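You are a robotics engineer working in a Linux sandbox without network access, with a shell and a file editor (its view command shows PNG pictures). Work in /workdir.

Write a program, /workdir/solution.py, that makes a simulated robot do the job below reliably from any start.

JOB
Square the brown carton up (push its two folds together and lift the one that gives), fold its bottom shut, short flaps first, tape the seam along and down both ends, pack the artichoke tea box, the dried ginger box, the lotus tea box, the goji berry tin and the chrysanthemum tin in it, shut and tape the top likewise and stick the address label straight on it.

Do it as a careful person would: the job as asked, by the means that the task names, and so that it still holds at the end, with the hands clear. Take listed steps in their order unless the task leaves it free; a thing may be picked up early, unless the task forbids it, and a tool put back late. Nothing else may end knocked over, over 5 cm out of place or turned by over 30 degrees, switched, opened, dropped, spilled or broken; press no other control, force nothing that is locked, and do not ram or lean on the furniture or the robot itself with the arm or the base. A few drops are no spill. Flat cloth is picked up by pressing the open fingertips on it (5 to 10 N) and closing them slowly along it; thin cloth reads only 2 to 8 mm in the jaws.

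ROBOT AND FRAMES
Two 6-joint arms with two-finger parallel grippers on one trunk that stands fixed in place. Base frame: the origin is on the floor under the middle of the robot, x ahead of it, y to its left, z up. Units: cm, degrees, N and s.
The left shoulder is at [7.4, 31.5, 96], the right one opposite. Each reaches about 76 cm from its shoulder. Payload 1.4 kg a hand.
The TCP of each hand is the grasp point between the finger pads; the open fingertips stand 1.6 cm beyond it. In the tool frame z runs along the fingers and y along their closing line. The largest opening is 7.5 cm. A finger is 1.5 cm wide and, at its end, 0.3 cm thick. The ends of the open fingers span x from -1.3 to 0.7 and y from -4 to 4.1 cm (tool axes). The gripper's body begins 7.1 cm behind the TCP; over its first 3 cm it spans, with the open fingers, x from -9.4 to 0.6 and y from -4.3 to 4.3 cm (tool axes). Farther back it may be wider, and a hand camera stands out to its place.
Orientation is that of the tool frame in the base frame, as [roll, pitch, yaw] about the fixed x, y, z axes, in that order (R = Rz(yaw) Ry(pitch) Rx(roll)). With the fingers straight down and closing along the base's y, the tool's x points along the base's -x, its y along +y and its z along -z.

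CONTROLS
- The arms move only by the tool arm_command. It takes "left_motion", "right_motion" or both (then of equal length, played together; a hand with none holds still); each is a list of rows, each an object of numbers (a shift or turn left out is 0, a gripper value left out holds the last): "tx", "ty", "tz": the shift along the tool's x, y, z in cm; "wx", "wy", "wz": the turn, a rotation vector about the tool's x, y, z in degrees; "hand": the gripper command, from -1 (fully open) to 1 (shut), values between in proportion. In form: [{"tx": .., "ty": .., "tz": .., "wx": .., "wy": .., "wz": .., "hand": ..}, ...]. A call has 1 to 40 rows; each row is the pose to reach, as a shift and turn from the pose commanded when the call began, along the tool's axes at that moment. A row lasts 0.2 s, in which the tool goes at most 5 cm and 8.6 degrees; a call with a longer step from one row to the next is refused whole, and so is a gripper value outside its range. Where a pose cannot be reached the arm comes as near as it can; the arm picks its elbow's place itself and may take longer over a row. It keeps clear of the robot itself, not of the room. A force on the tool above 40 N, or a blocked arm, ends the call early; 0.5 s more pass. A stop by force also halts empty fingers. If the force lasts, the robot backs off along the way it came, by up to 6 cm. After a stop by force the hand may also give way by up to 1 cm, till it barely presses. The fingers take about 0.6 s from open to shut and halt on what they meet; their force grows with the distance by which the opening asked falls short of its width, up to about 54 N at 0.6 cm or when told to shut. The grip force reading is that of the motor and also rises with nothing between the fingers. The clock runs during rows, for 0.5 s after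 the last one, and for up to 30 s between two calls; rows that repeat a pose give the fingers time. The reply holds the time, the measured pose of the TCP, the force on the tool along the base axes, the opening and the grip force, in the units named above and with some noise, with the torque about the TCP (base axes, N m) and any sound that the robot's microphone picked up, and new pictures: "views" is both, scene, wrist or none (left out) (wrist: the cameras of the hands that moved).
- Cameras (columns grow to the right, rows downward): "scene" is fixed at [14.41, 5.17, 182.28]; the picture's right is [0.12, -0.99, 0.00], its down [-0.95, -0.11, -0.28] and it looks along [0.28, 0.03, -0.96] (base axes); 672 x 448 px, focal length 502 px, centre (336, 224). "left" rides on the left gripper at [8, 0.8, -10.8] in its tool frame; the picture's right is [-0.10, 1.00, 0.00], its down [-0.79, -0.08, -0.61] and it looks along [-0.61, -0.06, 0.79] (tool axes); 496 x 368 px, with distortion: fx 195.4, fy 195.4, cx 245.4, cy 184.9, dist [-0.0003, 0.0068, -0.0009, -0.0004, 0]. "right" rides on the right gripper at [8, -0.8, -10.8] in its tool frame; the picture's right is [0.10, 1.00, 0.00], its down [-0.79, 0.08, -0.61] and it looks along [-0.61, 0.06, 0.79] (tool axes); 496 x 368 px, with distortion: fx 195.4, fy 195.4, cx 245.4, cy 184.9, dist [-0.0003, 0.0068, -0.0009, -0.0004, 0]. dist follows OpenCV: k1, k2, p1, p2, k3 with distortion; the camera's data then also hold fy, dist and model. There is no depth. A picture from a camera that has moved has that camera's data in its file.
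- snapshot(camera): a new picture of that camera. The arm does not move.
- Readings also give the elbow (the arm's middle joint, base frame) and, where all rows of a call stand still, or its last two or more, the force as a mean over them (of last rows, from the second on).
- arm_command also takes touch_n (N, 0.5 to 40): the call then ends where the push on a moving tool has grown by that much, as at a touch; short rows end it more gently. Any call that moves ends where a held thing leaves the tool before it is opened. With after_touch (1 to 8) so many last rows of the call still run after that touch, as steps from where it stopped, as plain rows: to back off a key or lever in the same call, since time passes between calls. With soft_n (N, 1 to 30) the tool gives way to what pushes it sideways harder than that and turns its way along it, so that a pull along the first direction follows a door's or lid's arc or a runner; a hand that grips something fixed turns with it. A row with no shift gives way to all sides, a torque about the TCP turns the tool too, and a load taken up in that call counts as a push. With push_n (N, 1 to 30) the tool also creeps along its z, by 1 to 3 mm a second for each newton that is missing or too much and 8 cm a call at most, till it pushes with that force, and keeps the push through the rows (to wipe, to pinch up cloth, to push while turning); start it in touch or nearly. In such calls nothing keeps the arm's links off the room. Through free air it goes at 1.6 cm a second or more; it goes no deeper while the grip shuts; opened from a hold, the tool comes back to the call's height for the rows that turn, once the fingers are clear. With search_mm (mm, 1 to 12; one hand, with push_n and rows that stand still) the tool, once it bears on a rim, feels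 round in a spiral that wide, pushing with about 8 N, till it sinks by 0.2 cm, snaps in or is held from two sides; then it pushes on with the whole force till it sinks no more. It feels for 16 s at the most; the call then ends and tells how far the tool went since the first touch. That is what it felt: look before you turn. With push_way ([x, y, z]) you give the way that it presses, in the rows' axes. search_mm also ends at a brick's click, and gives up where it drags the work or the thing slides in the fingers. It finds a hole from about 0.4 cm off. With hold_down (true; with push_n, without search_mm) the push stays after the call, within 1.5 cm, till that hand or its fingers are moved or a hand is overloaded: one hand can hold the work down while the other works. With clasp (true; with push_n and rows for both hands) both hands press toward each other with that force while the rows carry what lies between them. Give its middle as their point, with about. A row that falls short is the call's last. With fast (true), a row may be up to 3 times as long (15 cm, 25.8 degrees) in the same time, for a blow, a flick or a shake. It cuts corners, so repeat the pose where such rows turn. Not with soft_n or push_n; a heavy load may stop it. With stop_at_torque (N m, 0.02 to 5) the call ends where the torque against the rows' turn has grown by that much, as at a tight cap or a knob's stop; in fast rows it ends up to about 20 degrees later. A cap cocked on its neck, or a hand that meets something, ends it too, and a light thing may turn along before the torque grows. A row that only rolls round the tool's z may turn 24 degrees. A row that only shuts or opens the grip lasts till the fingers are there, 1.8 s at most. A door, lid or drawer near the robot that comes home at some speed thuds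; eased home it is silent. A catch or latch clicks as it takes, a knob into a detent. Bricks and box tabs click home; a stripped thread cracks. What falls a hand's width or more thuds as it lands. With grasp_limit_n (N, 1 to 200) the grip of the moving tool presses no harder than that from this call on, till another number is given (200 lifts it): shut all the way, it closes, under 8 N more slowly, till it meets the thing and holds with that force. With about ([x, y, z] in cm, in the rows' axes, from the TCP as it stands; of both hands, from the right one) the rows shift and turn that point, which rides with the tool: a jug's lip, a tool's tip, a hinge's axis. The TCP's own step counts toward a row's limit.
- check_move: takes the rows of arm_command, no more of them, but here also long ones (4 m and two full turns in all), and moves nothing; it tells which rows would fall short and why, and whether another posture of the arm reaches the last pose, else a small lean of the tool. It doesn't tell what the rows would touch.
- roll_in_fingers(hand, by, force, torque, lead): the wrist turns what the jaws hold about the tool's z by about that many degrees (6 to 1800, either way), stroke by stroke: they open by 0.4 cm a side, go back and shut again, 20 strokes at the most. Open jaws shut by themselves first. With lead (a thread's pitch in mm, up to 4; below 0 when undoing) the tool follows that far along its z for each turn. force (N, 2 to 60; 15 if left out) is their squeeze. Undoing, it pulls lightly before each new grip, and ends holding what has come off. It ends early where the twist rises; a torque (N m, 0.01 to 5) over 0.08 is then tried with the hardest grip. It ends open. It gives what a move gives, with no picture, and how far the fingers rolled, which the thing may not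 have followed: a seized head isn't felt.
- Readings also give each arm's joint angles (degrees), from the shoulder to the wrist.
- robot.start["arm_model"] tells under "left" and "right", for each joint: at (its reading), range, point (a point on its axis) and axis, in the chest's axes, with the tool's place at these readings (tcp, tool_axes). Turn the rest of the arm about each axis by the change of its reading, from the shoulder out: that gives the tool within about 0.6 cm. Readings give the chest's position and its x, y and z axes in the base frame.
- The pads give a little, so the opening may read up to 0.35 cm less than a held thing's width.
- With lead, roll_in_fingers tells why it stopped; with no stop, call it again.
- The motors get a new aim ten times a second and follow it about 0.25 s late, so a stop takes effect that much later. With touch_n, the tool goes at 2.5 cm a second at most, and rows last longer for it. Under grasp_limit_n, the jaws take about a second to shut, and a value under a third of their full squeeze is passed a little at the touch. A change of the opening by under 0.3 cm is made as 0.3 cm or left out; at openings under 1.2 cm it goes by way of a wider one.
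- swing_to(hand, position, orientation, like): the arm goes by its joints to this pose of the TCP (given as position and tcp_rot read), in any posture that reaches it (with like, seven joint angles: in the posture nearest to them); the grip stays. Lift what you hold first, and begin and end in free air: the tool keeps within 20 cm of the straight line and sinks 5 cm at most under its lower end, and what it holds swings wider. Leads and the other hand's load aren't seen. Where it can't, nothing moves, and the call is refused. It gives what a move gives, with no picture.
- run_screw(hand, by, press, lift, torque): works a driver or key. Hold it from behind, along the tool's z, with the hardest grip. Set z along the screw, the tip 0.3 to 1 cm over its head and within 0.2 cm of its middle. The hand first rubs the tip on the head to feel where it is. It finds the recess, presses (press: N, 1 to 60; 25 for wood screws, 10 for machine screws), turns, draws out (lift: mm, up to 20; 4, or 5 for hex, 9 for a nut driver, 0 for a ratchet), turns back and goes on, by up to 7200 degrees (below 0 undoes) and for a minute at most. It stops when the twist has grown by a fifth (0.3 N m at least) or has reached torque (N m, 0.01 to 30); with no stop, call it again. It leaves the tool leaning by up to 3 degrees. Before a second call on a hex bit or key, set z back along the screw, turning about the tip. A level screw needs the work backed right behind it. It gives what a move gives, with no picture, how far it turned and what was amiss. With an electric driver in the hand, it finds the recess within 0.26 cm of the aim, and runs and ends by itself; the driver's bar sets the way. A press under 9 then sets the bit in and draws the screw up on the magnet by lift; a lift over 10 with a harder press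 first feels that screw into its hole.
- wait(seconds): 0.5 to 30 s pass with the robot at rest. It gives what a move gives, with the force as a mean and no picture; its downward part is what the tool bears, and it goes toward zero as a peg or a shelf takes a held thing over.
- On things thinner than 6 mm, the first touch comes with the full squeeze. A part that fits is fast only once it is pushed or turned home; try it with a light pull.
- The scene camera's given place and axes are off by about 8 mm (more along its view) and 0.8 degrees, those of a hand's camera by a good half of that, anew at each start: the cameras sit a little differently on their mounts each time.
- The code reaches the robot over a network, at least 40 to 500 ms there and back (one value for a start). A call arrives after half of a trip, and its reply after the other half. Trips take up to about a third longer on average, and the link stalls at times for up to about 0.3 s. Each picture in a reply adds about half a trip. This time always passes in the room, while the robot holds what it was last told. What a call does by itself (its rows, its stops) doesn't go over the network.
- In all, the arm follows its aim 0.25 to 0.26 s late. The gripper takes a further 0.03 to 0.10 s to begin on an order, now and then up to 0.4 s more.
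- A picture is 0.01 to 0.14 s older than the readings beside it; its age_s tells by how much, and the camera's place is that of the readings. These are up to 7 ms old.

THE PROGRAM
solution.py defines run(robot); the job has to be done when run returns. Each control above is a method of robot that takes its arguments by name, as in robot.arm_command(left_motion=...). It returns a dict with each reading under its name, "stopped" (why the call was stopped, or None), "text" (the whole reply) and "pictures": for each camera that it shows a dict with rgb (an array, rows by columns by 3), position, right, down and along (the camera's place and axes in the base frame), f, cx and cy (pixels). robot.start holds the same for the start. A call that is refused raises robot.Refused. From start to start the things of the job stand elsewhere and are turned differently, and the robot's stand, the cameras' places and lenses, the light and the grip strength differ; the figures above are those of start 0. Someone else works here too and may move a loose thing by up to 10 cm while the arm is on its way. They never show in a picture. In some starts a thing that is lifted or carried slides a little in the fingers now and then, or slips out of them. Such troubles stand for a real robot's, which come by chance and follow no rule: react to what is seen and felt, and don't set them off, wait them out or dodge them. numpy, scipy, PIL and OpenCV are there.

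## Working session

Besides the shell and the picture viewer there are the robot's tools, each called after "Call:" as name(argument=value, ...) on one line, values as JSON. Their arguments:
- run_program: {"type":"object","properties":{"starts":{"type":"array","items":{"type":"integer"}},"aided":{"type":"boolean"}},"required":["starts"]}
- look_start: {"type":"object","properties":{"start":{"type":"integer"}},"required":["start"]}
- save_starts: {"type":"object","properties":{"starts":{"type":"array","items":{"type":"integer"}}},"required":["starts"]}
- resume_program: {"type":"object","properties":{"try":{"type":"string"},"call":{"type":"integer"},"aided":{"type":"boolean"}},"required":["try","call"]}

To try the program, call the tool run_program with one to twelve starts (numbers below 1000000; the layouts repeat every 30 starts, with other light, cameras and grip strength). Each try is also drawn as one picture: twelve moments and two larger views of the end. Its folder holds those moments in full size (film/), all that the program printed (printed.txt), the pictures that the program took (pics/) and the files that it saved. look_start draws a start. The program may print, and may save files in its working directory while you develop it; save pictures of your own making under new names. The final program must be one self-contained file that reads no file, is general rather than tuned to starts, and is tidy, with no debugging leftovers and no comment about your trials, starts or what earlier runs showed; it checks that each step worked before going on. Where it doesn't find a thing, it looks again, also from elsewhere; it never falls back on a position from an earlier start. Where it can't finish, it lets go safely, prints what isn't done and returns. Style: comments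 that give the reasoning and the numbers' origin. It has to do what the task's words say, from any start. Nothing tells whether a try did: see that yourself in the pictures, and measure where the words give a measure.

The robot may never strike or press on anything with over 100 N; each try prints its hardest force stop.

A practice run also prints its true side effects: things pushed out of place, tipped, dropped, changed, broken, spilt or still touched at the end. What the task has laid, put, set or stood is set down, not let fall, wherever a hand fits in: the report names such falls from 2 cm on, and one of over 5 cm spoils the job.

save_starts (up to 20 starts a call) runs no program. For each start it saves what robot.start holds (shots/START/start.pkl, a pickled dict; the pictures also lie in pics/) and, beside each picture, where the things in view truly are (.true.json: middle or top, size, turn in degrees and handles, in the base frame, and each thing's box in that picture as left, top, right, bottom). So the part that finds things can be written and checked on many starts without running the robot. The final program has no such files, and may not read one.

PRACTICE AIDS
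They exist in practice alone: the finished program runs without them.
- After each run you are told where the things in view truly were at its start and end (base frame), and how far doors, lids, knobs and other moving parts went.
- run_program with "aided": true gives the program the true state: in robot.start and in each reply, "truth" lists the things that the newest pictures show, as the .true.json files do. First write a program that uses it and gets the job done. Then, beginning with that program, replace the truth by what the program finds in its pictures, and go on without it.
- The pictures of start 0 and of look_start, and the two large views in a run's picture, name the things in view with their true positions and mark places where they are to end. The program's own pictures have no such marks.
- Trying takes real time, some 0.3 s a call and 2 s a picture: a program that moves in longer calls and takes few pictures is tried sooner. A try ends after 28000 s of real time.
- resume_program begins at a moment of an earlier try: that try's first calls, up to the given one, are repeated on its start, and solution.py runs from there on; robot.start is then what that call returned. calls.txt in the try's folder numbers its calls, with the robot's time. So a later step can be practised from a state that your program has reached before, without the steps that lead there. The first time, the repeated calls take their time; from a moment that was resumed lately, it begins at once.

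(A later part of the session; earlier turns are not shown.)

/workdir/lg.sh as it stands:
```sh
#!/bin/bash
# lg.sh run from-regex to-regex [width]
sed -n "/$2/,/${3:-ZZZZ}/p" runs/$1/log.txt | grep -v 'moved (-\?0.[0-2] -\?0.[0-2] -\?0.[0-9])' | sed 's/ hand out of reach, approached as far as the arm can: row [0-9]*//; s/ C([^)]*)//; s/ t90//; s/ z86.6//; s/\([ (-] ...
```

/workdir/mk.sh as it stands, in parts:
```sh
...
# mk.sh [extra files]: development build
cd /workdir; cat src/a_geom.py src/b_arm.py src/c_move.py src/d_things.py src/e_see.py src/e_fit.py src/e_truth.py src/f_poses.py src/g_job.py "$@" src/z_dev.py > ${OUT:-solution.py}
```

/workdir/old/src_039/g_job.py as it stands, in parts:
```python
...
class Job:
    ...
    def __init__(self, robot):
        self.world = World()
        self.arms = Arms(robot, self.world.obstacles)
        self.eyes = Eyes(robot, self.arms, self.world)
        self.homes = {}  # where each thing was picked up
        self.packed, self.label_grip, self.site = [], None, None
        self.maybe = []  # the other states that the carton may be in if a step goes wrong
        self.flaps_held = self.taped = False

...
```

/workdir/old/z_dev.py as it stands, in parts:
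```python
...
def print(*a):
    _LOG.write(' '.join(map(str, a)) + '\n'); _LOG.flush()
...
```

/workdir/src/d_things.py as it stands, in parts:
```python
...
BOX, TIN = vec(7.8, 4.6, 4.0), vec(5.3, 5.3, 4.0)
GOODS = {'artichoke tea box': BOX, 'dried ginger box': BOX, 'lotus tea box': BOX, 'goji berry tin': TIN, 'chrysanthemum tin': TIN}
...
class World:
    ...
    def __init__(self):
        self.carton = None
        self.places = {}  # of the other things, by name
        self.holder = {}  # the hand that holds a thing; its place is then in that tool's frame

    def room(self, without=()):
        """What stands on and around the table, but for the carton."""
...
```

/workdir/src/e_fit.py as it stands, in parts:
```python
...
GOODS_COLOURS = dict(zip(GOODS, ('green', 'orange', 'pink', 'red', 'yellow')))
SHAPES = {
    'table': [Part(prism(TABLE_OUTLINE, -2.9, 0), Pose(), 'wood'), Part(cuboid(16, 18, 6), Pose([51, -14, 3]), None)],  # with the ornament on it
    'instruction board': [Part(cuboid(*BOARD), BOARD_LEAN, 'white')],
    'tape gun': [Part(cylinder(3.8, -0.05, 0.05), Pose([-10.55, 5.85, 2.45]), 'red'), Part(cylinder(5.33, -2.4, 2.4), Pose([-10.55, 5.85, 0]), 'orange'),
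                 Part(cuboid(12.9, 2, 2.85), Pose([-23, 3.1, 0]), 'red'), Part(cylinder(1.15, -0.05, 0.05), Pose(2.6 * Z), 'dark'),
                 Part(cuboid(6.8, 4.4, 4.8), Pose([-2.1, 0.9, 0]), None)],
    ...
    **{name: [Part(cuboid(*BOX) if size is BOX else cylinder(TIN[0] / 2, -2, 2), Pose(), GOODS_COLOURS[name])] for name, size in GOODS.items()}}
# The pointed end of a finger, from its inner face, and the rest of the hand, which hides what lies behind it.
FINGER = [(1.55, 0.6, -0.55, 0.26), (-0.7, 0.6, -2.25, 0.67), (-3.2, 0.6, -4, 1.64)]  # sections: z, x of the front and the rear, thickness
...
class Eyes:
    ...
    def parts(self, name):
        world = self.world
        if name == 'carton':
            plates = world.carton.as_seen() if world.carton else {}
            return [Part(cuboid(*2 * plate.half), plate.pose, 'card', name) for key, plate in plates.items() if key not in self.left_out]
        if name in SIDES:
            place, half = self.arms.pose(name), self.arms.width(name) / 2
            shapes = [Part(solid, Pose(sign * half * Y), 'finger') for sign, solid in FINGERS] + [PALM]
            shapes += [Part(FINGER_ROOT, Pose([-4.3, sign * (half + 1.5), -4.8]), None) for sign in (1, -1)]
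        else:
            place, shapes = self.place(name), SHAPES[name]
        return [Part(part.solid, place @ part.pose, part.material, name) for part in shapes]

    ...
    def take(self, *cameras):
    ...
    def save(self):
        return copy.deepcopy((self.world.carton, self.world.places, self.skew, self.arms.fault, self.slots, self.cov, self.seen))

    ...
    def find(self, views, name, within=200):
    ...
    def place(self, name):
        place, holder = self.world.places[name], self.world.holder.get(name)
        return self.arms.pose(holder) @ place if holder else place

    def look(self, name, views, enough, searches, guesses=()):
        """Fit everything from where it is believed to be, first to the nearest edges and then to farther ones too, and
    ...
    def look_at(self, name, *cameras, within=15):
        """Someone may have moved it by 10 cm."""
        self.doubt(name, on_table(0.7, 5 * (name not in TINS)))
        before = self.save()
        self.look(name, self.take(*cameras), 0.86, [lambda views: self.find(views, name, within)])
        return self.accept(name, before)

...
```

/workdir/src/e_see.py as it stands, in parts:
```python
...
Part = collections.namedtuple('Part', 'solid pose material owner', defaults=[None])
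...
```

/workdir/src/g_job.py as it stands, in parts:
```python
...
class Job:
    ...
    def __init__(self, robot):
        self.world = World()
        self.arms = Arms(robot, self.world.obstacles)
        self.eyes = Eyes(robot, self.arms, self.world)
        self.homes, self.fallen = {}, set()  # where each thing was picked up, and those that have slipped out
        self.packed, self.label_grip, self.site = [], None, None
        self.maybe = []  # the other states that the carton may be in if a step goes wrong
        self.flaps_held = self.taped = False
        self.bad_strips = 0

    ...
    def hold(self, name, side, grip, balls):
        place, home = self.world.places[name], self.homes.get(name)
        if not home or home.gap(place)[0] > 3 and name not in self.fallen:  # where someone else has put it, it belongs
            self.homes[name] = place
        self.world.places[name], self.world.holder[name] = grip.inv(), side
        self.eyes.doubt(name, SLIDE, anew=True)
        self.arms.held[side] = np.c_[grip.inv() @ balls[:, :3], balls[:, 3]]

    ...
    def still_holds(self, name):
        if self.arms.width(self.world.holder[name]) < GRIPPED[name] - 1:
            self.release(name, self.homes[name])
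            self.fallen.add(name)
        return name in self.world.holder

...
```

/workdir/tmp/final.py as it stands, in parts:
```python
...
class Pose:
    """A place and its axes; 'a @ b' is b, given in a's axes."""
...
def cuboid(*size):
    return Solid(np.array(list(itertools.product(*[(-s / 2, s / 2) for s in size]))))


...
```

```bash
cd /workdir; sed -n 1840,2110p tmp/final.py
```

```text
        taping = [(gun_over(*station[:4]) @ GUN_GRIP).pushing(GUN_WEIGHT * Z) for station in (*TAPE_RIGHT[1:3], *TAPE_LEFT[2:4], TAPE_LEFT[6], TAPE_LEFT[-2])]
        hands = [('left', shut, [folding_short('left', 0, off=5), holding_short(9.5), holding_long(), rolling('left', 40), rolling('right', 0, 4)]),
                 ('right', shut, [folding_short('right', 0, off=2), rolling('near', 0, 4), rolling('near', 60), rolling('far', 0, 4), rolling('far', 60),
                                  pressing('near'), pressing('far'), bracing('top', 3), bracing('left', 3)] + stood)]
        if upright:
            hands.append(('left', shut, [packing(slot, up) for slot in SLOTS['box'] + SLOTS['tin'] for up in (0, 5, OVER_FLAPS)]))
        else:
            hands += [(s, shut, [rim.inv() @ laying_down(Pose(), Pose())[0] @ clasping(s, off=2)]) for s in SIDES]
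        swept = np.vstack([carton.points(), beads((-10.5, -11, 3), (-10.5, 11, 3), 0, 5), beads((10, -11, 10), (10, 11, 10), 0, 5)])  # as it swings
        corners = [(-8.5, -4, 0), (0, -12, 0), (8.5, -12, 0)]  # the nearest corner may stand over the table's edge
        with_gun = self.ease_at(places, [('left', gun, [rim @ p for p in taping])], swept, without=['tape gun', *(GOODS if upright else ())])
        others = self.ease_at(places, [(s, b, [rim @ p for p in poses]) for s, b, poses in hands], swept, corners)
        # At the right end the arms come near each other. The robot judges that by their aims, and wants 4.7 cm between these balls.
        bodies = [self.arms.chain[s].body(self.arms.chain[s].solve(self.arms.aims(s, [place @ rim @ pose for place in places])), balls)
                  for s, balls, pose in (('left', shut, taping[1]), ('right', shut, bracing('right', 0, 10)))]
        return np.min([with_gun, others, gap_between(*bodies) - 4.7], axis=0)

    def stand_bottom_up(self):
        self.stand_up(False)

    def stand_upright(self):
        self.stand_up(True)

    def stand_up(self, upright):
        """Lift the lying carton by its upper flap till it hangs, and set it down on its far end."""
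        if not self.carton.lying:
            return
        if abs(self.carton.shear - 90) > 12:
            self.square()
        arms = self.arms
        place = self.site = self.best_place(lambda places: self.ease_to_work(places, upright), spot(42, 1, -37), (2, 2, 4))[0]
        beyond = HIGH / 2 + (CARD / 2 if upright else FLAP)
        reach = beyond + HIGH / 2
        self.approach(dict(right=5), left=REST['left'], right=self.carton.place @ Pose(beyond * X) @ lifting(0, 0, 10.5, 30, reach) + 2 * Z)
        self.maybe = [self.carton.copy(), self.carton.copy(place=place @ Pose(-(WIDE / 2 + beyond) * X)), self.carton.copy(place=place, lying=False)]
        start, end = self.carton.place @ Pose(beyond * X), place @ Pose(-(WIDE / 2 + CARD - 0.6) * X)
        arms.move(right=start @ lifting(0, 0, 4.3, 30, reach), speed=8)
        arms.move(right=start @ lifting(0, 15, 4.3, 30, reach), opening=dict(right=2), speed=8)
        arms.move(right=start @ lifting(0, 30, reach=reach), opening=dict(right=0), rest=3)
        if not 0.1 < arms.width('right') < 0.8:
            raise Trouble('the flap is not between the fingers')
        arms.try_move(right=self.way_up(start, end, reach), speed=10, spin=(40, 40, 40, 40, 20), rest=3)
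        arms.try_move(right=[(end @ lifting(tilt, 87, reach=reach)).pushing(-1.5 * Z) for tilt in (73, 81, 90)], speed=8)
        arms.try_move(right=end @ lifting(90, 87, reach=reach), opening=dict(right=2.5), rest=3)
        arms.move(right=end @ lifting(90, 87, 9.5, reach=reach), speed=10)
        self.carton.place, self.carton.lying = place, False
        self.see(others=self.maybe)
        if self.carton.lying:
            raise Trouble('the carton has not stood up')

    def way_up(self, start, end, reach):
        """While it tilts, its far edge drags on the table. Dragged sideways it would shear, so as much
        of that as the arm's reach allows is left for when it hangs. start and end are places of that edge."""
        def ease(places):
            sideways = [abs(start.toward(place, 0.5).R[:, 1] @ (place.p - start.p)) for place in places]
            return np.minimum(self.ease_at(places, [('right', hand_balls(0), [tilting[-1], hung + 3 * X])], shape), 1) - 0.15 * np.array(sideways)

        (over, ahead), shares = hanging(reach), (0.33, 0.66, 1)
        tilting = [lifting(over * share, 30 + 57 * share, reach=reach) for share in shares]
        hung, top = tilting[-1] + 2.7 * Z, math.hypot(reach, WIDE) * Z
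        tilted = Pose(R=turn(over * Y)) @ start.inv() @ self.carton.place
        swung = Pose(top + (3, 0, 2.7), turn((75 - over) * Y)) @ Pose(-top) @ tilted
        shape = np.vstack([self.carton.copy(place=place).points() for place in (tilted, swung)])
        clear, _ = self.best_place(ease, end @ Pose((ahead - 3) * X))
        return [start.toward(clear, share) @ pose for share, pose in zip(shares, tilting)] + [clear @ (hung + 3 * X), end @ (hung + ahead * X)]

    def ease_to_lay(self, start, ends):
        edge, reach = Pose((HIGH + CARD) / 2 * X), HIGH + CARD / 2
        ways = [laying_down(start, end) for end in ends]
        hands = [(s, hand_balls(0), [[point @ clasping(s) for point in way] + [way[-1] @ clasping(s, off=2)] for way in ways]) for s in SIDES]
        lying = self.carton.copy(place=Pose())
        lying.turn_over()
        lift = [('right', hand_balls(5), [edge @ lifting(0, 0, along, 30, reach) for along in (4.3, 10.5)])]
        feet = [(-HIGH / 2 - FLAP, y, 0) for y in (-8, 8)]
        return np.minimum(self.ease(hands), self.ease_at(ends, lift, lying.points(), feet))

    def lay_down(self):
        """Clasp the ends, lift, tip it away and let it down. The hands cannot turn all the way
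        with it, so for the last third it stands on its edge and turns between them."""
        if self.carton.lying:
            return
        arms, start = self.arms, self.carton.place
        end, _ = self.best_place(lambda ends: self.ease_to_lay(start, ends), spot(start.p[0] + 6, start.p[1] - 5, -18))
        self.approach(SHUT, **{s: laying_down(start, end)[0] @ clasping(s, off=2.5) for s in SIDES})
        way, lying = laying_down(self.carton.place, end), self.carton.copy(place=end)
        lying.turn_over()
        self.maybe = [self.carton.copy(), self.carton.copy(place=end @ Pose(-15 * X)), lying.copy()]
        arms.try_move(**{s: [way[0] @ clasping(s, off=0.5), way[0] @ clasping(s, 2), way[0] @ clasping(s, 10.5)] for s in SIDES}, speed=4, rest=2)
        arms.try_move(**{s: [point @ clasping(s, 10.5) for point in way[1:]] for s in SIDES}, speed=7, spin=25)
        arms.move(**{s: [way[-1] @ clasping(s), way[-1] @ clasping(s, off=2.5)] for s in SIDES}, speed=5)
        self.world.carton = lying
        arms.move(**{s: [way[-1] @ clasping(s, off=3) + up * Z for up in (0, 5)] for s in SIDES}, speed=10)
        self.see(others=self.maybe)
        if not self.carton.lying:
            raise Trouble('the carton has not tipped over')

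    # ------------------------------------------------------------ folding

    def flap(self, wall):
        return self.carton.flaps['upper', wall]

    def fold_shut(self):
        """Ends with the right hand holding both long flaps down."""
        self.taped = False
        if min(self.flap('left'), self.flap('right')) < 50 and max(self.flap('near'), self.flap('far')) < 18:
            self.fold_short_flaps()
        self.fold_long_flaps()

    def pinch(self, side, wall):
        """From over a flap's edge."""
        self.arms.move(**{side: [self.carton.rim_at(wall) @ rolling(wall, self.flap(wall), back) for back in (4, 0)]}, speed=7)
        if not 0.1 < self.arms.grip(side, 0) < 0.8:
            raise Trouble('the %s flap is not between the fingers' % wall)

    def roll(self, side, wall, angle, force=0):
        """Turn a pinched flap in. At the end the hand takes up so much of its spring."""
        poses = [rolling(wall, a, force=-3 * Z) for a in np.linspace(self.flap(wall), angle, 5)[1:]]
        if force:
            poses[-1] = rolling(wall, angle, force=-force * flap_normal(wall, angle))
        self.arms.try_move(**{side: [self.carton.rim_at(wall) @ pose for pose in poses]}, speed=6, spin=24)
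        self.carton.set_flaps(angle, wall)

    def lag(self, side):
        """How far a fingertip has stayed behind, in the carton's axes."""
        return (self.arms.tip(side) - self.arms.goal[side] @ TIP) @ self.carton.rim.R

    def over_short(self, wall):
        self.approach(dict(left=4, right=0), left=self.carton.rim_at(wall) @ rolling(wall, self.flap(wall), 5), right=REST['right'])

    def let_short_go(self, wall, rim, angle):
        self.arms.grip('left', 2.5)
        self.arms.move(left=rim @ rolling(wall, angle, 4.5), speed=10)

    def crease(self, wall):
        self.over_short(wall)
        self.pinch('left', wall)
        self.carton.place = self.site  # the flap is a handle by which to put it back where there is most room
        rim = self.carton.rim_at(wall)
        self.arms.try_move(left=rim @ rolling(wall, self.flap(wall)), speed=5, spin=15)
        self.roll('left', wall, 40)
        self.arms.move(left=[rim @ rolling(wall, angle) for angle in (31, 22)], speed=8, spin=30)
        self.let_short_go(wall, rim, 22)
        self.carton.set_flaps(18, wall)

    def true_up(self):
        """Open at both ends, the carton keeps any shear that it gets, and at 4 degrees the short flaps
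        catch on the long ones. One end is moved across, which turns the long walls about the other."""
        wall = 'left'
        for _ in range(3):
            self.over_short(wall)
            if abs(self.carton.shear - 90) < 1.5:
                return
            was, wall = wall, min(SIDES, key=lambda wall: self.trued(wall).gap(self.site)[0])
            if wall != was:
                self.over_short(wall)
            angle, askew = self.flap(wall), (90 - self.carton.shear) * OUT[wall][1]
            self.pinch('left', wall)
            rim = self.carton.rim_at(wall) @ Pose((LONG * sin(askew) + 0.5 * np.sign(askew)) * X)  # the flap and the arm give by 0.5 cm first
            self.arms.try_move(left=rim @ rolling(wall, angle), speed=4)
            self.let_short_go(wall, rim, angle)
            self.world.carton = self.carton.copy(place=self.trued(wall), shear=90)

    def trued(self, wall):
        """Where the carton will stand once this end has been moved across."""
        askew = 90 - self.carton.shear
        return self.carton.place @ Pose(OUT[wall][1] * LONG / 2 * sin(askew) * X, turn(-askew * Z))

    def fold_short_flaps(self):
        """Crease each in the fingers: pushed, a new crease shoves the light carton away. Then push both
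        at once, so that the pushes cancel, and well past flat: they spring back by two fifths."""
        arms = self.arms
        for wall in ('right', 'left'):
            if self.flap(wall) < 11 or self.flap(wall) < 42 and norm(self.carton.place @ hinge(wall) - self.site @ hinge(wall)) > 1.5:
                self.crease(wall)
        if not self.carton.shut and self.flap('left') < 42:
            self.true_up()
        self.approach(SHUT, **{s: self.carton.rim @ folding_short(s, self.flap(s), off=3.5) for s in SIDES})
        rim, angle, force = self.carton.rim, {s: self.flap(s) for s in SIDES}, dict.fromkeys(SIDES, 4.0)
        arms.move(**{s: [rim @ folding_short(s, angle[s], off=off) for off in (1.2, -0.2)] for s in SIDES}, speed=5)
        for stage in (45, 85, 126):
            for _ in range(3):
                ways = {s: np.linspace(angle[s], max(angle[s], stage), 3)[1:] for s in SIDES}
                arms.try_move(**{s: [rim @ folding_short(s, a, force[s]) for a in ways[s]] for s in SIDES}, speed=7)
                angle = {s: ways[s][-1] for s in SIDES}
                lags = {s: self.lag(s) @ flap_normal(s, angle[s]) for s in SIDES}
                force = {s: float(np.clip(force[s] + 1.3 * lags[s], 2, 10)) for s in SIDES}  # the arms give 1 cm to 1.3 N
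                if max(norm(self.lag(s)) for s in SIDES) > 2.5:
                    raise Trouble('a short flap jams')
                if max(lags.values()) < 0.7:
                    break
        arms.move(**{s: [rim @ folding_short(s, 100, force[s] / 2), rim @ folding_short(s, 70), rim @ folding_short(s, 60, off=2),
                         rim @ folding_short(s, 60, off=2) + 6 * Z] for s in SIDES}, speed=10)
        self.carton.set_flaps(66, 'left', 'right')

    def fold_long_flaps(self):
        """A long flap jams on short flaps that stand up, so the left hand holds those down
        until the near flap lies on them, and then the near flap until the far one is down too."""
        arms, force = self.arms, 6.5
        if self.flap('near') < 36:
            self.approach(dict(left=7.5, right=4), SIDES, left=self.carton.rim @ holding_short(10), right=self.carton.rim @ rolling('near', self.flap('near'), 5))
            if min(self.flap('left'), self.flap('right')) < 45:
                raise Trouble('a short flap has not folded')
            rim = self.carton.rim
            arms.try_move(left=[rim @ holding_short(4), rim @ holding_short(0, 2.5)], speed=7)
            self.pinch('right', 'near')
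            self.roll('right', 'near', 40)
            arms.move(left=[rim @ holding_short(2), rim @ holding_short(7)], speed=12)
            self.turn_down('near', force)
        else:
            self.approach(dict(left=0, right=BOTH), left=self.carton.rim @ holding_long(12), right=self.carton.rim @ pressing('near', self.flap('near')) + 5 * Z)
            rim = self.carton.rim
        force = self.press_home('near', force)
        arms.move(left=[rim @ holding_long(5), rim @ holding_long(1.5)], opening=dict(left=0), speed=12)
        arms.try_move(left=[rim @ holding_long(), rim @ holding_long(0, force + 1)], speed=5)
        far = self.flap('far')
        arms.move(right=[rim @ pressing('near'), rim @ pressing('near') + 9 * Z,
                         rim @ (rolling('far', far, 5) if far < 36 else pressing('far', far) + 4 * Z)], opening=dict(right=4 if far < 36 else BOTH), speed=12)
        self.carton.set_flaps(90, 'left', 'right', 'near')
        self.see(scan=['near'])
        if self.flap('near') < 72:
            raise Trouble('the near flap has come up again')
        if far < 36:
            self.pinch('right', 'far')
            self.turn_down('far', force)
        self.press_home('far', force)
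        arms.try_move(left=[rim @ holding_long(), rim @ holding_long(8)], right=self.carton.rim @ pressing('far', 90, 11), speed=8)
        self.carton.set_flaps(90, *OUT)
        self.see(scan=['near', 'far'])
        if min(self.flap('near'), self.flap('far')) < 72:
            raise Trouble('the long flaps are not held down')
        self.carton.set_flaps(90, *OUT)
        self.flaps_held = True

    def turn_down(self, wall, force):
        """The hand cannot turn all the way with a pinched flap. From 60 degrees on a push no longer shoves
        the carton, so there it opens and turns back, which brings the inner finger out from under the flap."""
        self.roll('right', wall, 60, 0.8 * force)
        for angle, hand, opening in ((60, 32, 1.8), (66, 0, BOTH)):
            self.arms.try_move(right=self.carton.rim @ rolling(wall, angle, 0, -force * flap_normal(wall, angle), hand, opening), opening=dict(right=opening))
        self.carton.set_flaps(66, wall)

    def press_home(self, wall, force):
        """Gives the force that it took."""
        start = self.flap(wall)
        way = [(angle, np.interp(angle, (46, 66), (0.3, 1))) for angle in np.linspace(start, 90, 4)]
        for _ in range(3):
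            self.arms.try_move(right=[self.carton.rim @ pressing(wall, angle, share * force) for angle, share in way], speed=6)
            lag, way = self.lag('right')[2], way[-1:]
            if lag < 0.4:
                break
            force = min(force + 0.8 + 1.3 * lag, 11)
        if abs(lag) > 1.2:  # it jams, or the finger has slipped off
            raise Trouble('the %s flap does not go down' % wall)
        return force

    # ------------------------------------------------------------ taping

    def way_to_gun(self):
        """If it lies close to something, the hand comes a little askew, which the gun follows as the fingers shut."""
        skews = np.array(list(itertools.product((0, -1, 1), repeat=3)))
        ways = [[Pose(GUN_GRIP.p + (0, 0.7 * aside, up), turn(14 * yaw * Z) @ turn(10 * lean * X) @ GUN_GRIP.R) for up in (9, 4.5, 0)]
                for aside, yaw, lean in skews]
        eases = self.ease_to_reach('tape gun', ways, 5)
        return ways[int(np.argmax(np.minimum(eases, 0.8) - 0.05 * abs(skews) @ (1, 1, 3)))]

    def take_gun(self):
        arms = self.arms
        self.reach_for('tape gun', 'left', 5, self.way_to_gun)
        if abs(arms.grip('left', 0, grasp_limit_n=200) - GRIPPED['tape gun']) > 0.5:
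            arms.grip('left', 5)
            raise Trouble('the tape gun is not between the fingers')
```

```bash
cd /workdir; sed -n 2110,2380p tmp/final.py
```

```text
            raise Trouble('the tape gun is not between the fingers')
        self.hold('tape gun', 'left', GUN_GRIP, GUN_BALLS)
        arms.load['left'] = GUN_WEIGHT * Z, GUN_GRIP.inv() @ GUN_BALANCE
        self.eyes.doubt('left arm', (0, 0.7, 0.7, 0.7, 0.3, 0.3))  # the load bends the arm beyond what the motors feel
        arms.move(left=arms.goal['left'] + 9 * Z, speed=10)

    def with_gun(self, y, z, lean, onward=0, down=0, x=0):
        """The left hand's pose for a place of the roller, however the gun sits in the fingers."""
        gun, x = self.world.places['tape gun'], x + SIDESTEPS[self.bad_strips % len(SIDESTEPS)]
        return self.carton.rim @ (gun_over(x, y, z, lean) @ gun.inv()).pushing((0, onward, -down), gun.p)

    def gun_aloft(self, y, lean, up=4):
        return self.carton.rim @ aloft(self.carton.rim.inv() @ self.with_gun(y, TOP + up, lean))

    def roller(self):
        return self.carton.rim.inv() @ self.eyes.place('tape gun').p

    def bring_gun(self, opening=None, **goals):
        was = self.world.places['tape gun']
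        self.approach(opening, **goals)
        self.check_held('tape gun')
        found = self.eyes.look_at_held('tape gun', was)
        far, round_ = (self.world.places['tape gun'] @ GUN_GRIP).gap(Pose())
        if not found or far > 3 or round_ > 15:
            raise Trouble('the tape gun has slid in the fingers')

    def tape(self):
        """A short piece holds the flaps, so that the right hand can get out of the way of the whole strip."""
        if not self.flaps_held and not self.taped:
            self.fold_shut()
        if self.flaps_held or not self.check_tape():
            if not self.flaps_held:
                self.press_seam()
            self.take_gun()
            if self.flaps_held:
                self.tack()
            self.lay_strip()
            self.put_back('tape gun')
            if not self.check_tape():
                self.bad_strips += 1
                raise Trouble('the tape does not cover the seam and both ends')
        self.bad_strips = 0

    def check_flaps(self):
        """The long flaps come up together, and the pictures may show it of only one."""
        self.taped = min(self.flap('near'), self.flap('far')) > 72
        self.carton.set_flaps(90, *OUT)
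        if not self.taped:
            raise Trouble('the tape does not hold the flaps')

    def too_low(self):
        """By how much the roller is lower than the joints tell; for when it bears on the top."""
        return np.clip(self.roller()[2] - TOP, -1, 2)

    def press_seam(self):
        """Under too little tape the flaps gape, and stay as they are put. Tape takes only if both lie flat."""
        self.arms.travel(SHUT, left=self.carton.rim @ holding_long(6), right=REST['right'])
        dab = ((2.8, 0), (0, 0), (0, 11), (0, 11), (0, 0), (2.8, 0))
        self.arms.move(left=[self.carton.rim @ holding_long(up, force, x) for x in (-1.3, 1.3) for up, force in dab], speed=6)

    def tack(self):
        """The 7 cm that hold the flaps give two or three rips."""
        arms = self.arms
        if 'right' in arms.adrift:
            raise Trouble('the right hand has let the flaps go')
        self.bring_gun(left=self.gun_aloft(2, 15))
        for step in SIDESTEPS:
            gun, rips = functools.partial(self.with_gun, x=0.5 + step), arms.rips  # the push bends the arm toward the robot
            arms.try_move(left=[gun(2, TOP + 3, 15), gun(2, TOP + 0.2, 15), gun(2, TOP + 0.5, 15, 0, 5)], speed=(8, 4, 4), rest=2)
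            top = TOP + self.too_low()
            arms.try_move(left=[gun(9, top, 18, 1, 5), gun(9.4, top + 1, 18), gun(9.4, top + 13, 20), self.gun_aloft(6, 25)],
                          speed=(4, 4, 8, 14))  # the tape tears on the blade once 12 cm hang free
            self.check_held('tape gun')
            if arms.rips > rips + 1 or 'right' in arms.adrift:
                break
            arms.move(left=self.gun_aloft(2, 15))
        arms.move(right=[self.carton.rim @ pressing('far') + up * Z for up in (0, 5)], speed=5)
        self.flaps_held = False
        self.see(scan=['near', 'far'])
        self.check_flaps()

    def run_gun(self, stations, raised=0):
        poses = [self.with_gun(y, z + raised, lean, onward, down, x) for x, y, z, lean, onward, down, _ in stations]
        last = [self.gun_aloft(6, 25)] * (stations is TAPE_LEFT)
        return self.arms.try_move(left=poses + last, speed=[station[-1] for station in stations] + [16] * len(last), one_call=not last)

    def brace(self, before, stretch):
        way = [bracing(before), bracing(before, 1.5)] if before else []
        way += [bracing(stretch, 1.2), bracing(stretch, -0.3), bracing(stretch, 0, 10)]
        self.arms.move(right=[self.carton.rim @ pose for pose in way], speed=7)

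    def lay_strip(self):
        """The first two stretches are one call each and end with the roller on the top, which then bears the gun (see aloft)."""
        arms, before, raised = self.arms, None, 0
        self.bring_gun(dict(right=0), left=self.gun_aloft(-3, 12), right=self.carton.rim @ bracing('right', 3))
        for stretch, stations in dict(right=TAPE_RIGHT, top=TAPE_TOP, left=TAPE_LEFT).items():
            self.brace(before, stretch)
            done, before = self.run_gun(stations, raised), stretch
            self.check_held('tape gun')
            _, y, z = self.roller()
            if not done or z < TOP - 1.8 or y < stations[-1][1] - 1.2 and stretch != 'left':  # it may catch on a corner
                arms.try_move(left=[arms.pose('left') + 12 * Z, self.gun_aloft(0, 20, 6)], speed=10)  # tears the tape off
                raise Trouble('the roller has left its way')
            raised = self.too_low()
        arms.move(right=[self.carton.rim @ bracing('left', up) for up in (0, 3)], speed=8)

    def check_tape(self):
        """In turn each hand looks at its end wall; the scene camera sees the top past one or the other."""
        top, tails = np.array([(x, y, CARD / 2) for x in (-0.8, 0.8) for y in range(-10, 11, 2)]), []
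        seam = np.full(len(top), np.nan)
        for side in ('right', 'left'):
            wall, rim = OUT[side] * (LONG / 2 + CARD), self.carton.rim
            self.approach(SHUT, ['near', 'far'], **{**REST, side: self.viewpoint(side, rim @ (wall - 2 * Z), rim.R @ OUT[side])})
            self.check_flaps()
            rim = self.carton.rim
            aside, tail = rim.R @ (4.8 * X), wall + [(x, 0, -z) for x in (-0.6, 0.6) for z in (1, 2, 3)]
            seam = np.fmax(seam, self.eyes.tint(rim @ top, aside, Z))
            tails.append(self.eyes.tint(rim @ tail, aside, rim.R @ OUT[side]))
        return all((tint < 0.1).mean() < 0.15 for tint in (seam, *tails))  # tape gives 0.3, and half of that where it glares

    # ------------------------------------------------------------ packing

    def pack_next(self):
        """The nearest first, as the hand reaches over its place for the others."""
        shoulder, self.taped = self.arms.chain['left'].points[0], False
        name = min((name for name in GOODS if name not in self.packed), key=lambda name: norm(self.world.places[name].p - shoulder))
        if not self.in_carton(name):
            self.put_in(name, SLOTS['box' if GOODS[name] is BOX else 'tin'][sum(GOODS[other] is GOODS[name] for other in self.packed)])
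        self.packed.append(name)
        if len(self.packed) == len(GOODS):  # from here on they are hidden
            self.world.places = {name: place for name, place in self.world.places.items() if name not in GOODS}

    def way_to(self, name, pitch):
        """Across a box or a tin, from the easiest side. Far out the hand comes a little askew, which
        the box follows as the fingers shut, and leans toward it. Farther still, it is drawn nearer first."""
        place, size, chain = self.world.places[name], GOODS[name], self.arms.chain['left']
        yaws = np.add.outer((0, 180), (-20, -10, 0, 10, 20)).ravel() if size is BOX else range(0, 360, 15)
        ways = np.array([(yaw, lean) for yaw in yaws for lean in range(-20, 21, 5)])
        upright = Pose(R=tool(0, pitch)) @ Pose(PAD * (pitch == 0) * X)
        steps = [upright @ Pose(-7 * Z) + 3 * Z, upright + 4.5 * Z, upright]  # the camera looks along the fingers
        leads = [[Pose(GRIP_UP * Z, turn(yaw * Z) @ turn(lean * X)) @ step for step in steps] for yaw, lean in ways]
        eases = self.ease_to_reach(name, [lead + [lead[-1] + 7 * Z] for lead in leads], size[1] + 1.6)
        pick = int(np.argmax(np.minimum(eases, 1.5) - 0.04 * abs(ways[:, 1]) - 0.015 * abs(wrap(ways[:, 0], 180)) * (size is BOX)))
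        if chain.solve([place @ pose for pose in leads[pick]])[:, 2].min() > chain.low[2] + 3:  # the elbow still has some bend
            return leads[pick]
        self.draw_nearer(name)
        return self.way_to(name, pitch)

    def ease_to_reach(self, name, ways, opening):
        poses = [self.world.places[name] @ pose for way in ways for pose in way]
        blocks = self.world.room(without=[name]) + list(self.carton.plates().values())
        return self.arms.ease('left', poses, blocks, hand_balls(opening)).reshape(len(ways), -1).min(1)

    def way_to_hook(self, name):
        place = self.world.places[name]
        away = Pose(R=place.R.T @ turn(heading(place.p - self.arms.chain['left'].points[0]) * Z))
        ways = [[away @ hooking(pitch, spin, *step) for step in ((5, 8), (0, 3.5), (0, 0), (DRAWN, 0))] for pitch in (45, 50, 55, 60) for spin in (90, -90)]
        eases = self.ease_to_reach(name, ways, 0)
        return ways[int(np.argmax(np.minimum(eases, 1)))][:3]

    def draw_nearer(self, name):
        hook = self.reach_for(name, 'left', 0, lambda: self.way_to_hook(name))
        place = self.world.places[name]
        pull = DRAWN * unit((self.arms.chain['left'].points[0] - place.p) * (1, 1, 0))
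        self.arms.try_move(left=[place @ hook + shift for shift in (pull, 0.9 * pull, 0.9 * pull + 5 * Z)], speed=6)
        self.world.places[name] = place + 0.9 * pull
        self.seek(name)
        if (self.world.places[name].p - place.p) @ pull < DRAWN ** 2 / 3:
            raise Trouble('the %s is out of reach' % name)

    def in_carton(self, name):
        x, y, z = self.carton.rim.inv() @ self.world.places[name].p
        return name in GOODS and abs(x) < WIDE / 2 and abs(y) < LONG / 2 and z < 0

    def put_in(self, name, slot):
        arms = self.arms
        arms.travel(right=REST['right'])
        grip = self.reach_for(name, 'left', 7.2, lambda: self.way_to(name, slot[2]))
        width = arms.grip('left', 0, grasp_limit_n=12)
        if not 3.6 < width < 6.2:
            arms.grip('left', 7.2, grasp_limit_n=200)
            raise Trouble('the %s is not between the fingers' % name)
        self.hold(name, 'left', grip, beads(*np.outer((-1, 1), X) * (GOODS[name][0] - GRIPPED[name]) / 2, 2.9, 2))
        arms.try_move(left=arms.goal['left'] + 7 * Z, speed=10)
        self.check_held(name)
        self.approach(left=self.carton.rim @ packing(slot, OVER_FLAPS))
        self.check_held(name)
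        rim = self.carton.rim
        arms.try_move(left=[rim @ packing(slot, up) for up in (OVER_FLAPS - 1, 11, 5)], speed=10)
        arms.try_move(left=rim @ packing(slot, -0.4), speed=5, rest=1)
        set_down = arms.width('left') > GRIPPED[name] - 1
        self.release(name, rim @ Pose([slot[0], slot[1], FLOOR + BOX[2] / 2], turn(90 * Z)))
        arms.grip('left', max(arms.width('left'), GRIPPED[name]) + 0.8, grasp_limit_n=200)
        arms.try_move(left=[rim @ packing(slot, up) for up in (5, 11, OVER_FLAPS)], speed=12)
        seen_inside = self.eyes.look_at(name, 'scene', 'left', within=5) and self.in_carton(name)
        if not set_down and not seen_inside:  # it is dark in there, so the fingers' word is enough
            self.seek(name)
            raise Trouble('the %s has slipped out' % name)

    # ------------------------------------------------------------ the label

    def way_to_label(self):
        blocks = self.world.room(without=['address label', 'label feeder']) + list(self.carton.plates().values())
        poses = [self.world.places['address label'] @ (grip + shift) for grip in LABEL_GRIPS for shift in (0 * X, -4 * X, 8 * Z - 4 * X)]
        eases = self.arms.ease('right', poses, blocks, hand_balls(3)).reshape(-1, 3).min(1)
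        return [LABEL_GRIPS[int(np.argmax(np.minimum(eases, 1.5)))] - back * X for back in (4.5, 2, 0)]

    def take_label(self):
        arms, name = self.arms, 'address label'
        arms.travel(left=REST['left'])
        grip = self.label_grip = self.reach_for(name, 'right', 3.5, self.way_to_label)
        label = self.world.places[name]
        arms.grip('right', 0)
        arms.try_move(right=[label @ (grip + shift) for shift in ((-0.5, 0, 1.5), (-2, 0, 5), (-4, 0, 9))], speed=5)
        self.hold(name, 'right', tilted(grip, 102), np.vstack([beads((-4, y, 0), (4.5, y, 0), 2, 3) for y in (-2, 2)]))  # it droops by 12 degrees
        self.eyes.doubt(name, (0.5, 0.5, 0.5, 8, 0, 3))
        self.eyes.take('scene', 'right')
        bare = self.eyes.shows('dark', label @ np.array([(x, y, 0) for x in (1, 3, 5) for y in (-2.5, 0, 2.5)]), Z)
        if (bare > 0.5).sum() < 3 <= (bare < 0.5).sum():
            self.release(name, label)
            raise Trouble('the label is still on the feeder')

    def stick_label(self):
        """The label clings to the lower finger, so the left hand holds it down while that one draws out."""
        arms, name = self.arms, 'address label'
        if name not in self.world.holder:
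            self.take_label()
        grip = self.label_grip
        self.approach(dict(left=0), left=self.carton.rim @ smoothing(9, 0, 7), right=self.carton.rim @ labelling(grip, 10))
        rim = self.carton.rim
        arms.try_move(right=[rim @ labelling(grip, up) for up in (4, 2, 1, 0)], speed=5)
        arms.try_move(left=[rim @ smoothing(3, 0, 3), rim @ smoothing(3, 0), rim @ smoothing(3, 0, 0, 6)], speed=6, rest=2)
        arms.try_move(right=rim @ labelling(grip, 0.5), opening=dict(right=1.2), rest=2)
        arms.try_move(right=[rim @ Pose(shift) @ labelling(grip, 0.5) for shift in ((0, -3, 0.2), (0, -6, 1.5), (0, -8, 6))], speed=4)
        self.release(name, rim @ LABEL_PLACE)
        arms.try_move(left=[rim @ smoothing(3, 0), rim @ smoothing(3, 0, 4)], speed=8)

    def smooth_label(self):
        """By dabs: a rubbing fingertip would drag the carton along."""
        arms, name = self.arms, 'address label'
        rim = self.carton.rim
        arms.travel(SHUT, left=rim @ smoothing(3, 0, 5), right=REST['right'])
        arms.move(left=[rim @ smoothing(*dab, up, force) for dab in DABS for up, force in ((1.2, 0), (0, 6), (0, 6), (1.2, 0))], speed=8)
        arms.move(left=rim @ smoothing(0, 0, 8))
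        for left in (REST['left'], self.viewpoint('left', rim @ LABEL_PLACE.p, Z)):  # a resting arm may hide it from the scene camera
            self.approach(left=left, right=REST['right'])
            self.world.places[name] = self.carton.rim @ LABEL_PLACE
            found = self.eyes.look_at(name, *CAMERAS, within=5)
            if found:
                break
        arms.travel(**REST)
        off, crooked = (self.carton.rim @ LABEL_PLACE).gap(self.world.places[name])
        if not found or off > 3 or crooked > 8:
            raise Trouble('the label does not lie straight on the carton')


def run(robot):
    job = Job(robot)
    steps = job.steps()
    for done, (_, step) in enumerate(steps):
        try:
            job.attempt(step)
        except Trouble as trouble:
            job.give_up()
            print('Stopped, as %s. Not done: %s.' % (trouble, ', '.join(dict.fromkeys(name for name, _ in steps[done:]))))
            return
    print('The carton is packed, taped and labelled.')
```

```bash
cd /workdir; cat tmp/rp.py | head -70; cat tmp/res.py; cat ex.sh; ./lg.sh 060_start189 'slipped' | cut -c1-210 | head -24
```

```text
"""replay: exec this after sol.py; job=replay(run,step,until) runs the job's code on the recorded replies until call number `until` is asked for"""
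import glob,cv2
class Done(Exception): pass
class Replay:
    class Refused(Exception): pass
    def __init__(s,run,n,until):
        D=dat(run); s.R={d['n']:d for d in D if 'r' in d}; s.n=n; s.until=until
        F=[f for f in sorted(glob.glob('/workdir/runs/%s/pics/*.png'%run)) if not f.split('/')[-1].startswith('000_')]
        s.P={d['n']:f for d,f in zip([d for d in D if 'pic' in d],F)}
    def pic(s,n):
        c=json.load(open(s.P[n][:-4]+'.json')); c=dict(c.get('camera',c)); c['rgb']=cv2.imread(s.P[n])[...,::-1].copy(); return c
    def __getattr__(s,control):
        def call(**k):
            if s.n+1>=s.until: raise Done()
            s.n+=1; d=s.R[s.n]
            while d['control']!=control or control=='snapshot' and not s.P[s.n].endswith(k['camera']+'.png'):
                if control=='snapshot' and d['control']!='snapshot': print('replay: out of step at',s.n)
                if d['control']!='snapshot' and control!='snapshot': break
                s.n+=1; d=s.R[s.n]
            DEV['n']=s.n-1
            r=dict(d['r'],text='\n'.join(d['extra'])); r.setdefault('stopped',None)
            if control=='snapshot': r['pictures']={k['camera']:s.pic(s.n)}
            return r
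        return call
def replay(run,step,until,show=True):
    st=state(run,step); job=resumed_job(Replay(run,st['n'],until),st); S._LOG.seek(0); S._LOG.truncate()
    try:
        for name,f in job.steps()[step:]:
            job.attempt(f); job.arms.wait(.5)
    except Done: pass
    except Trouble as e: print('gave up',e)
    if show: print(open('log.txt').read())
    return job
def overlay(job,out='/workdir/tmp/a.png',only=None,scale=1.0):
    e=job.eyes; T=[]
    for v in e.views:
        im=np.clip(v.rgb-6,0,255).astype(np.uint8)[...,::-1].copy(); parts=e.everything(v); o=Outline(v,e.camera(v),parts); off,st=o.match(v,4)
        for p,k,s_,of in zip(o.pixels,o.part,st,off):
            if only is None or parts[k].owner in only: cv2.circle(im,tuple(int(x) for x in p.round()),1,(0,255,0) if (s_*np.exp(-(of/2.5)**2)).max()>.2 else (255,0,255),-1)
        T.append(cv2.resize(im,(int(im.shape[1]*448/im.shape[0]),448)))
    cv2.imwrite(out,cv2.resize(np.hstack(T),None,fx=scale,fy=scale,interpolation=cv2.INTER_AREA))
"""res.py RUN:STEP ... -> tmp/r.py with the states; prints the calls to resume from"""
import sys,json
R=[]
for a in sys.argv[1:]:
    run,step=a.split(':'); f='/workdir/runs/%s/state.jsonl'%run
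    import os
    d=[d for d in map(json.loads,open(f if os.path.exists(f) else '/workdir/runs/%s/dat.jsonl'%run)) if d.get('step')==int(step)][-1]
    R.append(dict(d,run=run)); print(run,d['name'],'call',d['state']['n'])
open('/workdir/tmp/r.py','w').write('\nRESUME = json.loads(%r)\n'%json.dumps(R))
#!/bin/bash
cd /workdir; (cat tmp/r.py $1; echo "_steps=Job.steps
Job.steps=lambda s:[(n,f) for k,(n,f) in enumerate(_steps(s))][:5 if DEV['n']<200 else 14]") > tmp/r2.py; ./mk.sh tmp/r2.py; python3 -c "import ast;ast.parse(open('solution.py').read())"
TROUBLE a thing has slipped out of the fingers
270  see carton q0.71/298 2/3 (42.5 1.4 -33.9) sh91 f[-1,3,-5,-2] D(-.6 -.2 -.1) 
grasp lotus tea box [180   0] ease .6
274  see lotus  q0.00/0 2/3 NO q0.36   (51.3 30.4 76.8 90.4) D(-1.8 -3.0 1.9 26.6)
278  see lotus  q0.45/34 2/3 (50.2 27.9 76.8 20.2) D(-.7 -.5 1.9 -83.2)
grasp lotus tea box [0 0] ease .1
281  see lotus  q0.58/35 2/3 (55.5 28.1 77.6 10.6) D(-6.0 -.7 1.1 -73.6)
285  see lotus  q0.00/0 2/3 NO q0.41   (55.5 28.1 77.6 10.6) D(-6.0 -.7 1.1 -73.6)
289  see lotus  q0.53/33 2/3 (49.9 27.5 77.7 25.6) D(-.4 -.1 1.0 -88.6)
grasp lotus tea box [0 0] ease .5
292  see lotus  q0.65/32 2/3 (54.0 28.9 78.1 21.8) D(-4.5 -1.5 .6 -84.8)
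296  see lotus  q0.43/35 2/3 (49.7 27.4 78.1 22.1) D(-.2 .0 .6 -85.1)
grasp lotus tea box [0 0] ease .7
299  see lotus  q0.69/31 2/3 (54.1 28.3 78.1 16.2) D(-4.6 -.9 .6 -79.2)
303  see lotus  q0.49/34 2/3 (49.7 27.4 78.0 22.1) D(-.2 0 .7 -85.1)
grasp lotus tea box [0 0] ease .7
306  see lotus  q0.65/29 2/3 (54.1 28.4 78.0 15.1) D(-4.6 -1.0 .7 -78.1)
310  see lotus  q0.51/32 2/3 (49.8 27.5 77.7 23.5) D(-.3 -.1 1.0 -86.5)
TROUBLE the lotus tea box does not stay in place
316  see carton q0.73/291 1/3 (42.4 1.3 -33.9) sh92 f[-1,3,-5,-1] D(-.7 -.1 -.1) 
grasp lotus tea box [0 0] ease .7
320  see lotus  q0.55/29 2/3 (53.4 28.1 77.8 15.2) D(-3.9 -.7 .9 -78.2)
324  see lotus  q0.44/35 2/3 (49.8 27.4 77.8 24.5) D(-.3 0 .9 -87.5)
grasp lotus tea box [0 0] ease .7
```

```bash
cd /workdir; cat src/z_dev.py; grep -l "tape gun has slipped\|slipped out of the fingers" runs/*/log.txt | while read f; do echo $f $(grep -c "gun has slipped" $f) $(grep -o "the [a-z ]* has slipped out[a-z ]*\|a thing has slipped[a-z ]*" $f | sort | uniq -c | tr '\n' ' '); done | tail -30
```

```text
def pack_state(job):
    a, w, e = job.arms, job.world, job.eyes
    def plain(v):
        if isinstance(v, Pose): return ('Pose', v.p, v.R, v.push)
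        if isinstance(v, Carton): return ('Carton', {k: plain(x) for k, x in vars(v).items()})
        if isinstance(v, dict): return {k: plain(x) for k, x in v.items()}
        if isinstance(v, list): return [plain(x) for x in v]
        return v
    d = dict(T=DEV['T'], model={k: DEV['start'][k] for k in ('arm_model', 'chest position')},
             arms={k: getattr(a, k) for k in ('aim', 'goal', 'fault', 'adrift', 'load', 'held', 'read', 'reply')}, world=vars(w),
             eyes={k: getattr(e, k) for k in ('casts', 'mount', 'skew', 'slots', 'cov', 'postures')},
             job={k: v for k, v in vars(job).items() if k not in ('arms', 'world', 'eyes')})
    d['arms']['reply'] = {k: v for k, v in a.reply.items() if k not in ('pictures', 'truth')}
    return dict(n=DEV['n'], blob=base64.b64encode(zlib.compress(pickle.dumps(plain(d)))).decode())
def open_state(s):
    def rich(v):
        if isinstance(v, tuple) and v and isinstance(v[0], str) and v[0] == 'Pose': p = Pose(v[1], v[2]); p.push = v[3]; return p
        if isinstance(v, tuple) and v and isinstance(v[0], str) and v[0] == 'Carton': c = Carton(None); vars(c).update(rich(v[1])); return c
        if isinstance(v, dict): return {k: rich(x) for k, x in v.items()}
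        if isinstance(v, list): return [rich(x) for x in v]
        return v
    return dict(rich(pickle.loads(zlib.decompress(base64.b64decode(s['blob'])))), n=s['n'])
class Resumed:
    def __init__(s, robot, d): s._r = robot; s.start = dict(d['arms']['reply'], **d['model'])
    def __getattr__(s, k): return getattr(s._r, k)
def resumed_job(robot, d):
    robot = Resumed(robot, d); init = Eyes.__init__
    Eyes.__init__ = lambda s, robot, arms, world: vars(s).update(robot=robot, arms=arms, world=world, views=[], seen={}, left_out=set())
    job = Job(robot); Eyes.__init__ = init
    for k in ('arms', 'world', 'eyes'): vars(getattr(job, k)).update(d[k])
    vars(job).update(d['job']); DEV.update(n=d['n'], T=d['T'], start=robot.start)
    return job
def run(robot):
    R = min(RESUME, key=lambda r: abs(r['clock'] - robot.start['clock']) + norm(vec(*r['right']) - robot.start['right_position'])) if robot.start['clock'] > 1 else None
    if R: job = resumed_job(robot, open_state(R['state'])); note('resumed', R['run'], 'clock %.1f, was %.1f' % (robot.start['clock'], R['clock']))
    else: DEV['start'] = robot.start; job = Job(robot)
    if fake(robot): robot.job = job
    t0 = time.process_time()
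    try:
        for k, (name, step) in enumerate(job.steps()):
            if R and k < R['step']: continue
            if k >= globals().get('STOP', 99): break
            job.arms.wait(0.5); r = job.arms.reply
            dump(step=k, name=name, clock=r['clock'], right=r['right_position'], state=pack_state(job))
            note('== %d %s: call %d, clock %.0f, cpu %.1f' % (k, name, DEV['n'], r['clock'], time.process_time() - t0)); job.attempt(step)
        job.arms.wait(0.5); r = job.arms.reply
        dump(step=k if k >= globals().get('STOP', 99) else k + 1, name='end', clock=r['clock'], right=r['right_position'], state=pack_state(job))
        note('== end: call %d, clock %.0f, cpu %.1f' % (DEV['n'], job.arms.reply['clock'], time.process_time() - t0), 'rest %.1f' % DEV.get('rest', 0))
    except Trouble as e:
        note('GAVE UP', e, 'clock %.0f' % job.arms.reply['clock'])
        if fake(robot): raise
        job.give_up()
    except Exception:
        import traceback; note(traceback.format_exc()[-1500:])
        if fake(robot): raise
runs/035_start78/log.txt 1 1 the lotus tea box has slipped out 1 the tape gun has slipped out
runs/051_start104/log.txt 1 1 the tape gun has slipped out
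runs/060_start189/log.txt 0 1 a thing has slipped out of the fingers
```

```bash
cd /workdir; grep -l Traceback runs/0[45]*/log.txt runs/060*/log.txt | while read f; do echo $f $(grep -E "Error" $f | tail -1); done
python3 - <<'P'
import re
def sub(f,a,b,n=1):
    s=open(f).read(); assert s.count(a)==n,(f,a,s.count(a)); open(f,'w').write(s.replace(a,b))
sub('src/d_things.py',"""        self.holder = {}  # the hand that holds a thing; its place is then in that tool's frame
""","""        self.holder = {}  # the hand that holds a thing; its place is then in that tool's frame
        self.fallen, self.on_end = set(), set()  # the things that have slipped out, and the boxes that have landed on an end
""")
sub('src/e_fit.py',"""# The pointed end of a finger""","""# A box on its end is taken like a lying one, so its axes stay level and as high as they were.
ON_END = {name: [Part(cuboid(*BOX[::-1]), Pose((BOX[0] - BOX[2]) / 2 * Z), GOODS_COLOURS[name])] for name, size in GOODS.items() if size is BOX}
# The pointed end of a finger""")
sub('src/e_fit.py',"place, shapes = self.place(name), SHAPES[name]","place, shapes = self.place(name), (ON_END if name in self.world.on_end else SHAPES)[name]")
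sub('src/e_fit.py',"copy.deepcopy((self.world.carton, self.world.places, self.skew,","copy.deepcopy((self.world.carton, self.world.places, self.world.on_end, self.skew,")
sub('src/e_fit.py',"        self.world.carton, self.world.places, self.skew,","        self.world.carton, self.world.places, self.world.on_end, self.skew,")
sub('src/e_fit.py','''        """Someone may have moved it by 10 cm."""
''','''        """Someone may have moved it by 10 cm, and a box that has fallen may lie or stand."""
        def search(tipped, views):
            self.world.on_end ^= tipped
            self.find(views, name, within)

''')
sub('src/e_fit.py',"""        self.look(name, self.take(*cameras), 0.86, [lambda views: self.find(views, name, within)])""",
"""        ways = [set()] + [{name}] * (name in self.world.fallen and name in ON_END)
        self.look(name, self.take(*cameras), 0.86, [functools.partial(search, tipped) for tipped in ways])""")
sub('src/g_job.py',"self.homes, self.fallen = {}, set()  # where each thing was picked up, and those that have slipped out","self.homes = {}  # where each thing was picked up")
s=open('src/g_job.py').read(); print(re.findall(r'.*fallen.*',s))
s=s.replace('not in self.fallen','not in self.world.fallen').replace('self.fallen.add','self.world.fallen.add'); open('src/g_job.py','w').write(s)
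P
grep -n "seen_inside" -A4 src/g_job.py | head -20; grep -n "def look_at(" -A16 src/e_fit.py; cat src/e_truth.py | grep -n "look_at\b\|def " | head -30
```

```text
runs/046_start104/log.txt RuntimeError: done
runs/047_start104/log.txt RuntimeError: done
runs/048_start98/log.txt KeyError: 'brown carton back wall'
runs/050_start98/log.txt RuntimeError: done
runs/052_start104/log.txt RuntimeError: done
['        """A good may also have fallen into the carton."""', "                raise Trouble('the %s has fallen into the carton' % name)", '        if not home or home.gap(place)[0] > 3 and name not in self.fallen:  # where someone else has put it, it belongs', '            self.fallen.add(name)']
887:        seen_inside = self.eyes.look_at(name, 'scene', 'left', within=5) and self.in_carton(name)
888-        show_look(self, name); show(self, 'out', name)  #D
889:        if not set_down and not seen_inside:  # it is dark in there, so the fingers' word is enough
890-            self.seek(name)
891-            raise Trouble('the %s has slipped out' % name)
892-
893-    # ------------------------------------------------------------ the label
332:    def look_at(self, name, *cameras, within=15):
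333-        """Someone may have moved it by 10 cm, and a box that has fallen may lie or stand."""
334-        def search(tipped, views):
335-            self.world.on_end ^= tipped
336-            self.find(views, name, within)
337-
338-        self.doubt(name, on_table(0.7, 5 * (name not in TINS)))
339-        before = self.save()
340-        ways = [set()] + [{name}] * (name in self.world.fallen and name in ON_END)
341-        self.look(name, self.take(*cameras), 0.86, [functools.partial(search, tipped) for tipped in ways])
342-        return self.accept(name, before)
343-
344-    def look_at_held(self, name, was):
345-        """In the last pictures. Too little of it shows for a free fit, so that is only for a thing that has clearly slid."""
346-        views = [view for view in self.views if view.name in ('scene', self.world.holder[name])]
347-        slides = np.array([(x, 0, z, 0, angle, 0) for x in range(-3, 4) for z in (-1, 0, 1) for angle in range(-24, 25, 8)], float)
348-        self.world.places[name] = was
8:def note(*a):
10:def digits(vs): return ''.join('?' if v != v else '%d' % np.clip(v * 30, 0, 9) for v in vs)
11:def f1(v): return '(' + ' '.join('%.1f' % x for x in v) + ')'
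12:def dump(**kw):
14:def trace(arms, control, r):
22:def flaps():
24:def carton_truth(c):
36:def thing_truth(name):
39:def off_truth(k):
43:def show(job, tag, *more):
52:def show_look(job, name):
60:def film(job, *cams, always=False):
64:def expected(w):
66:def fake(robot): return hasattr(type(robot), 'FAKE')
67:def true_roller(job):
```

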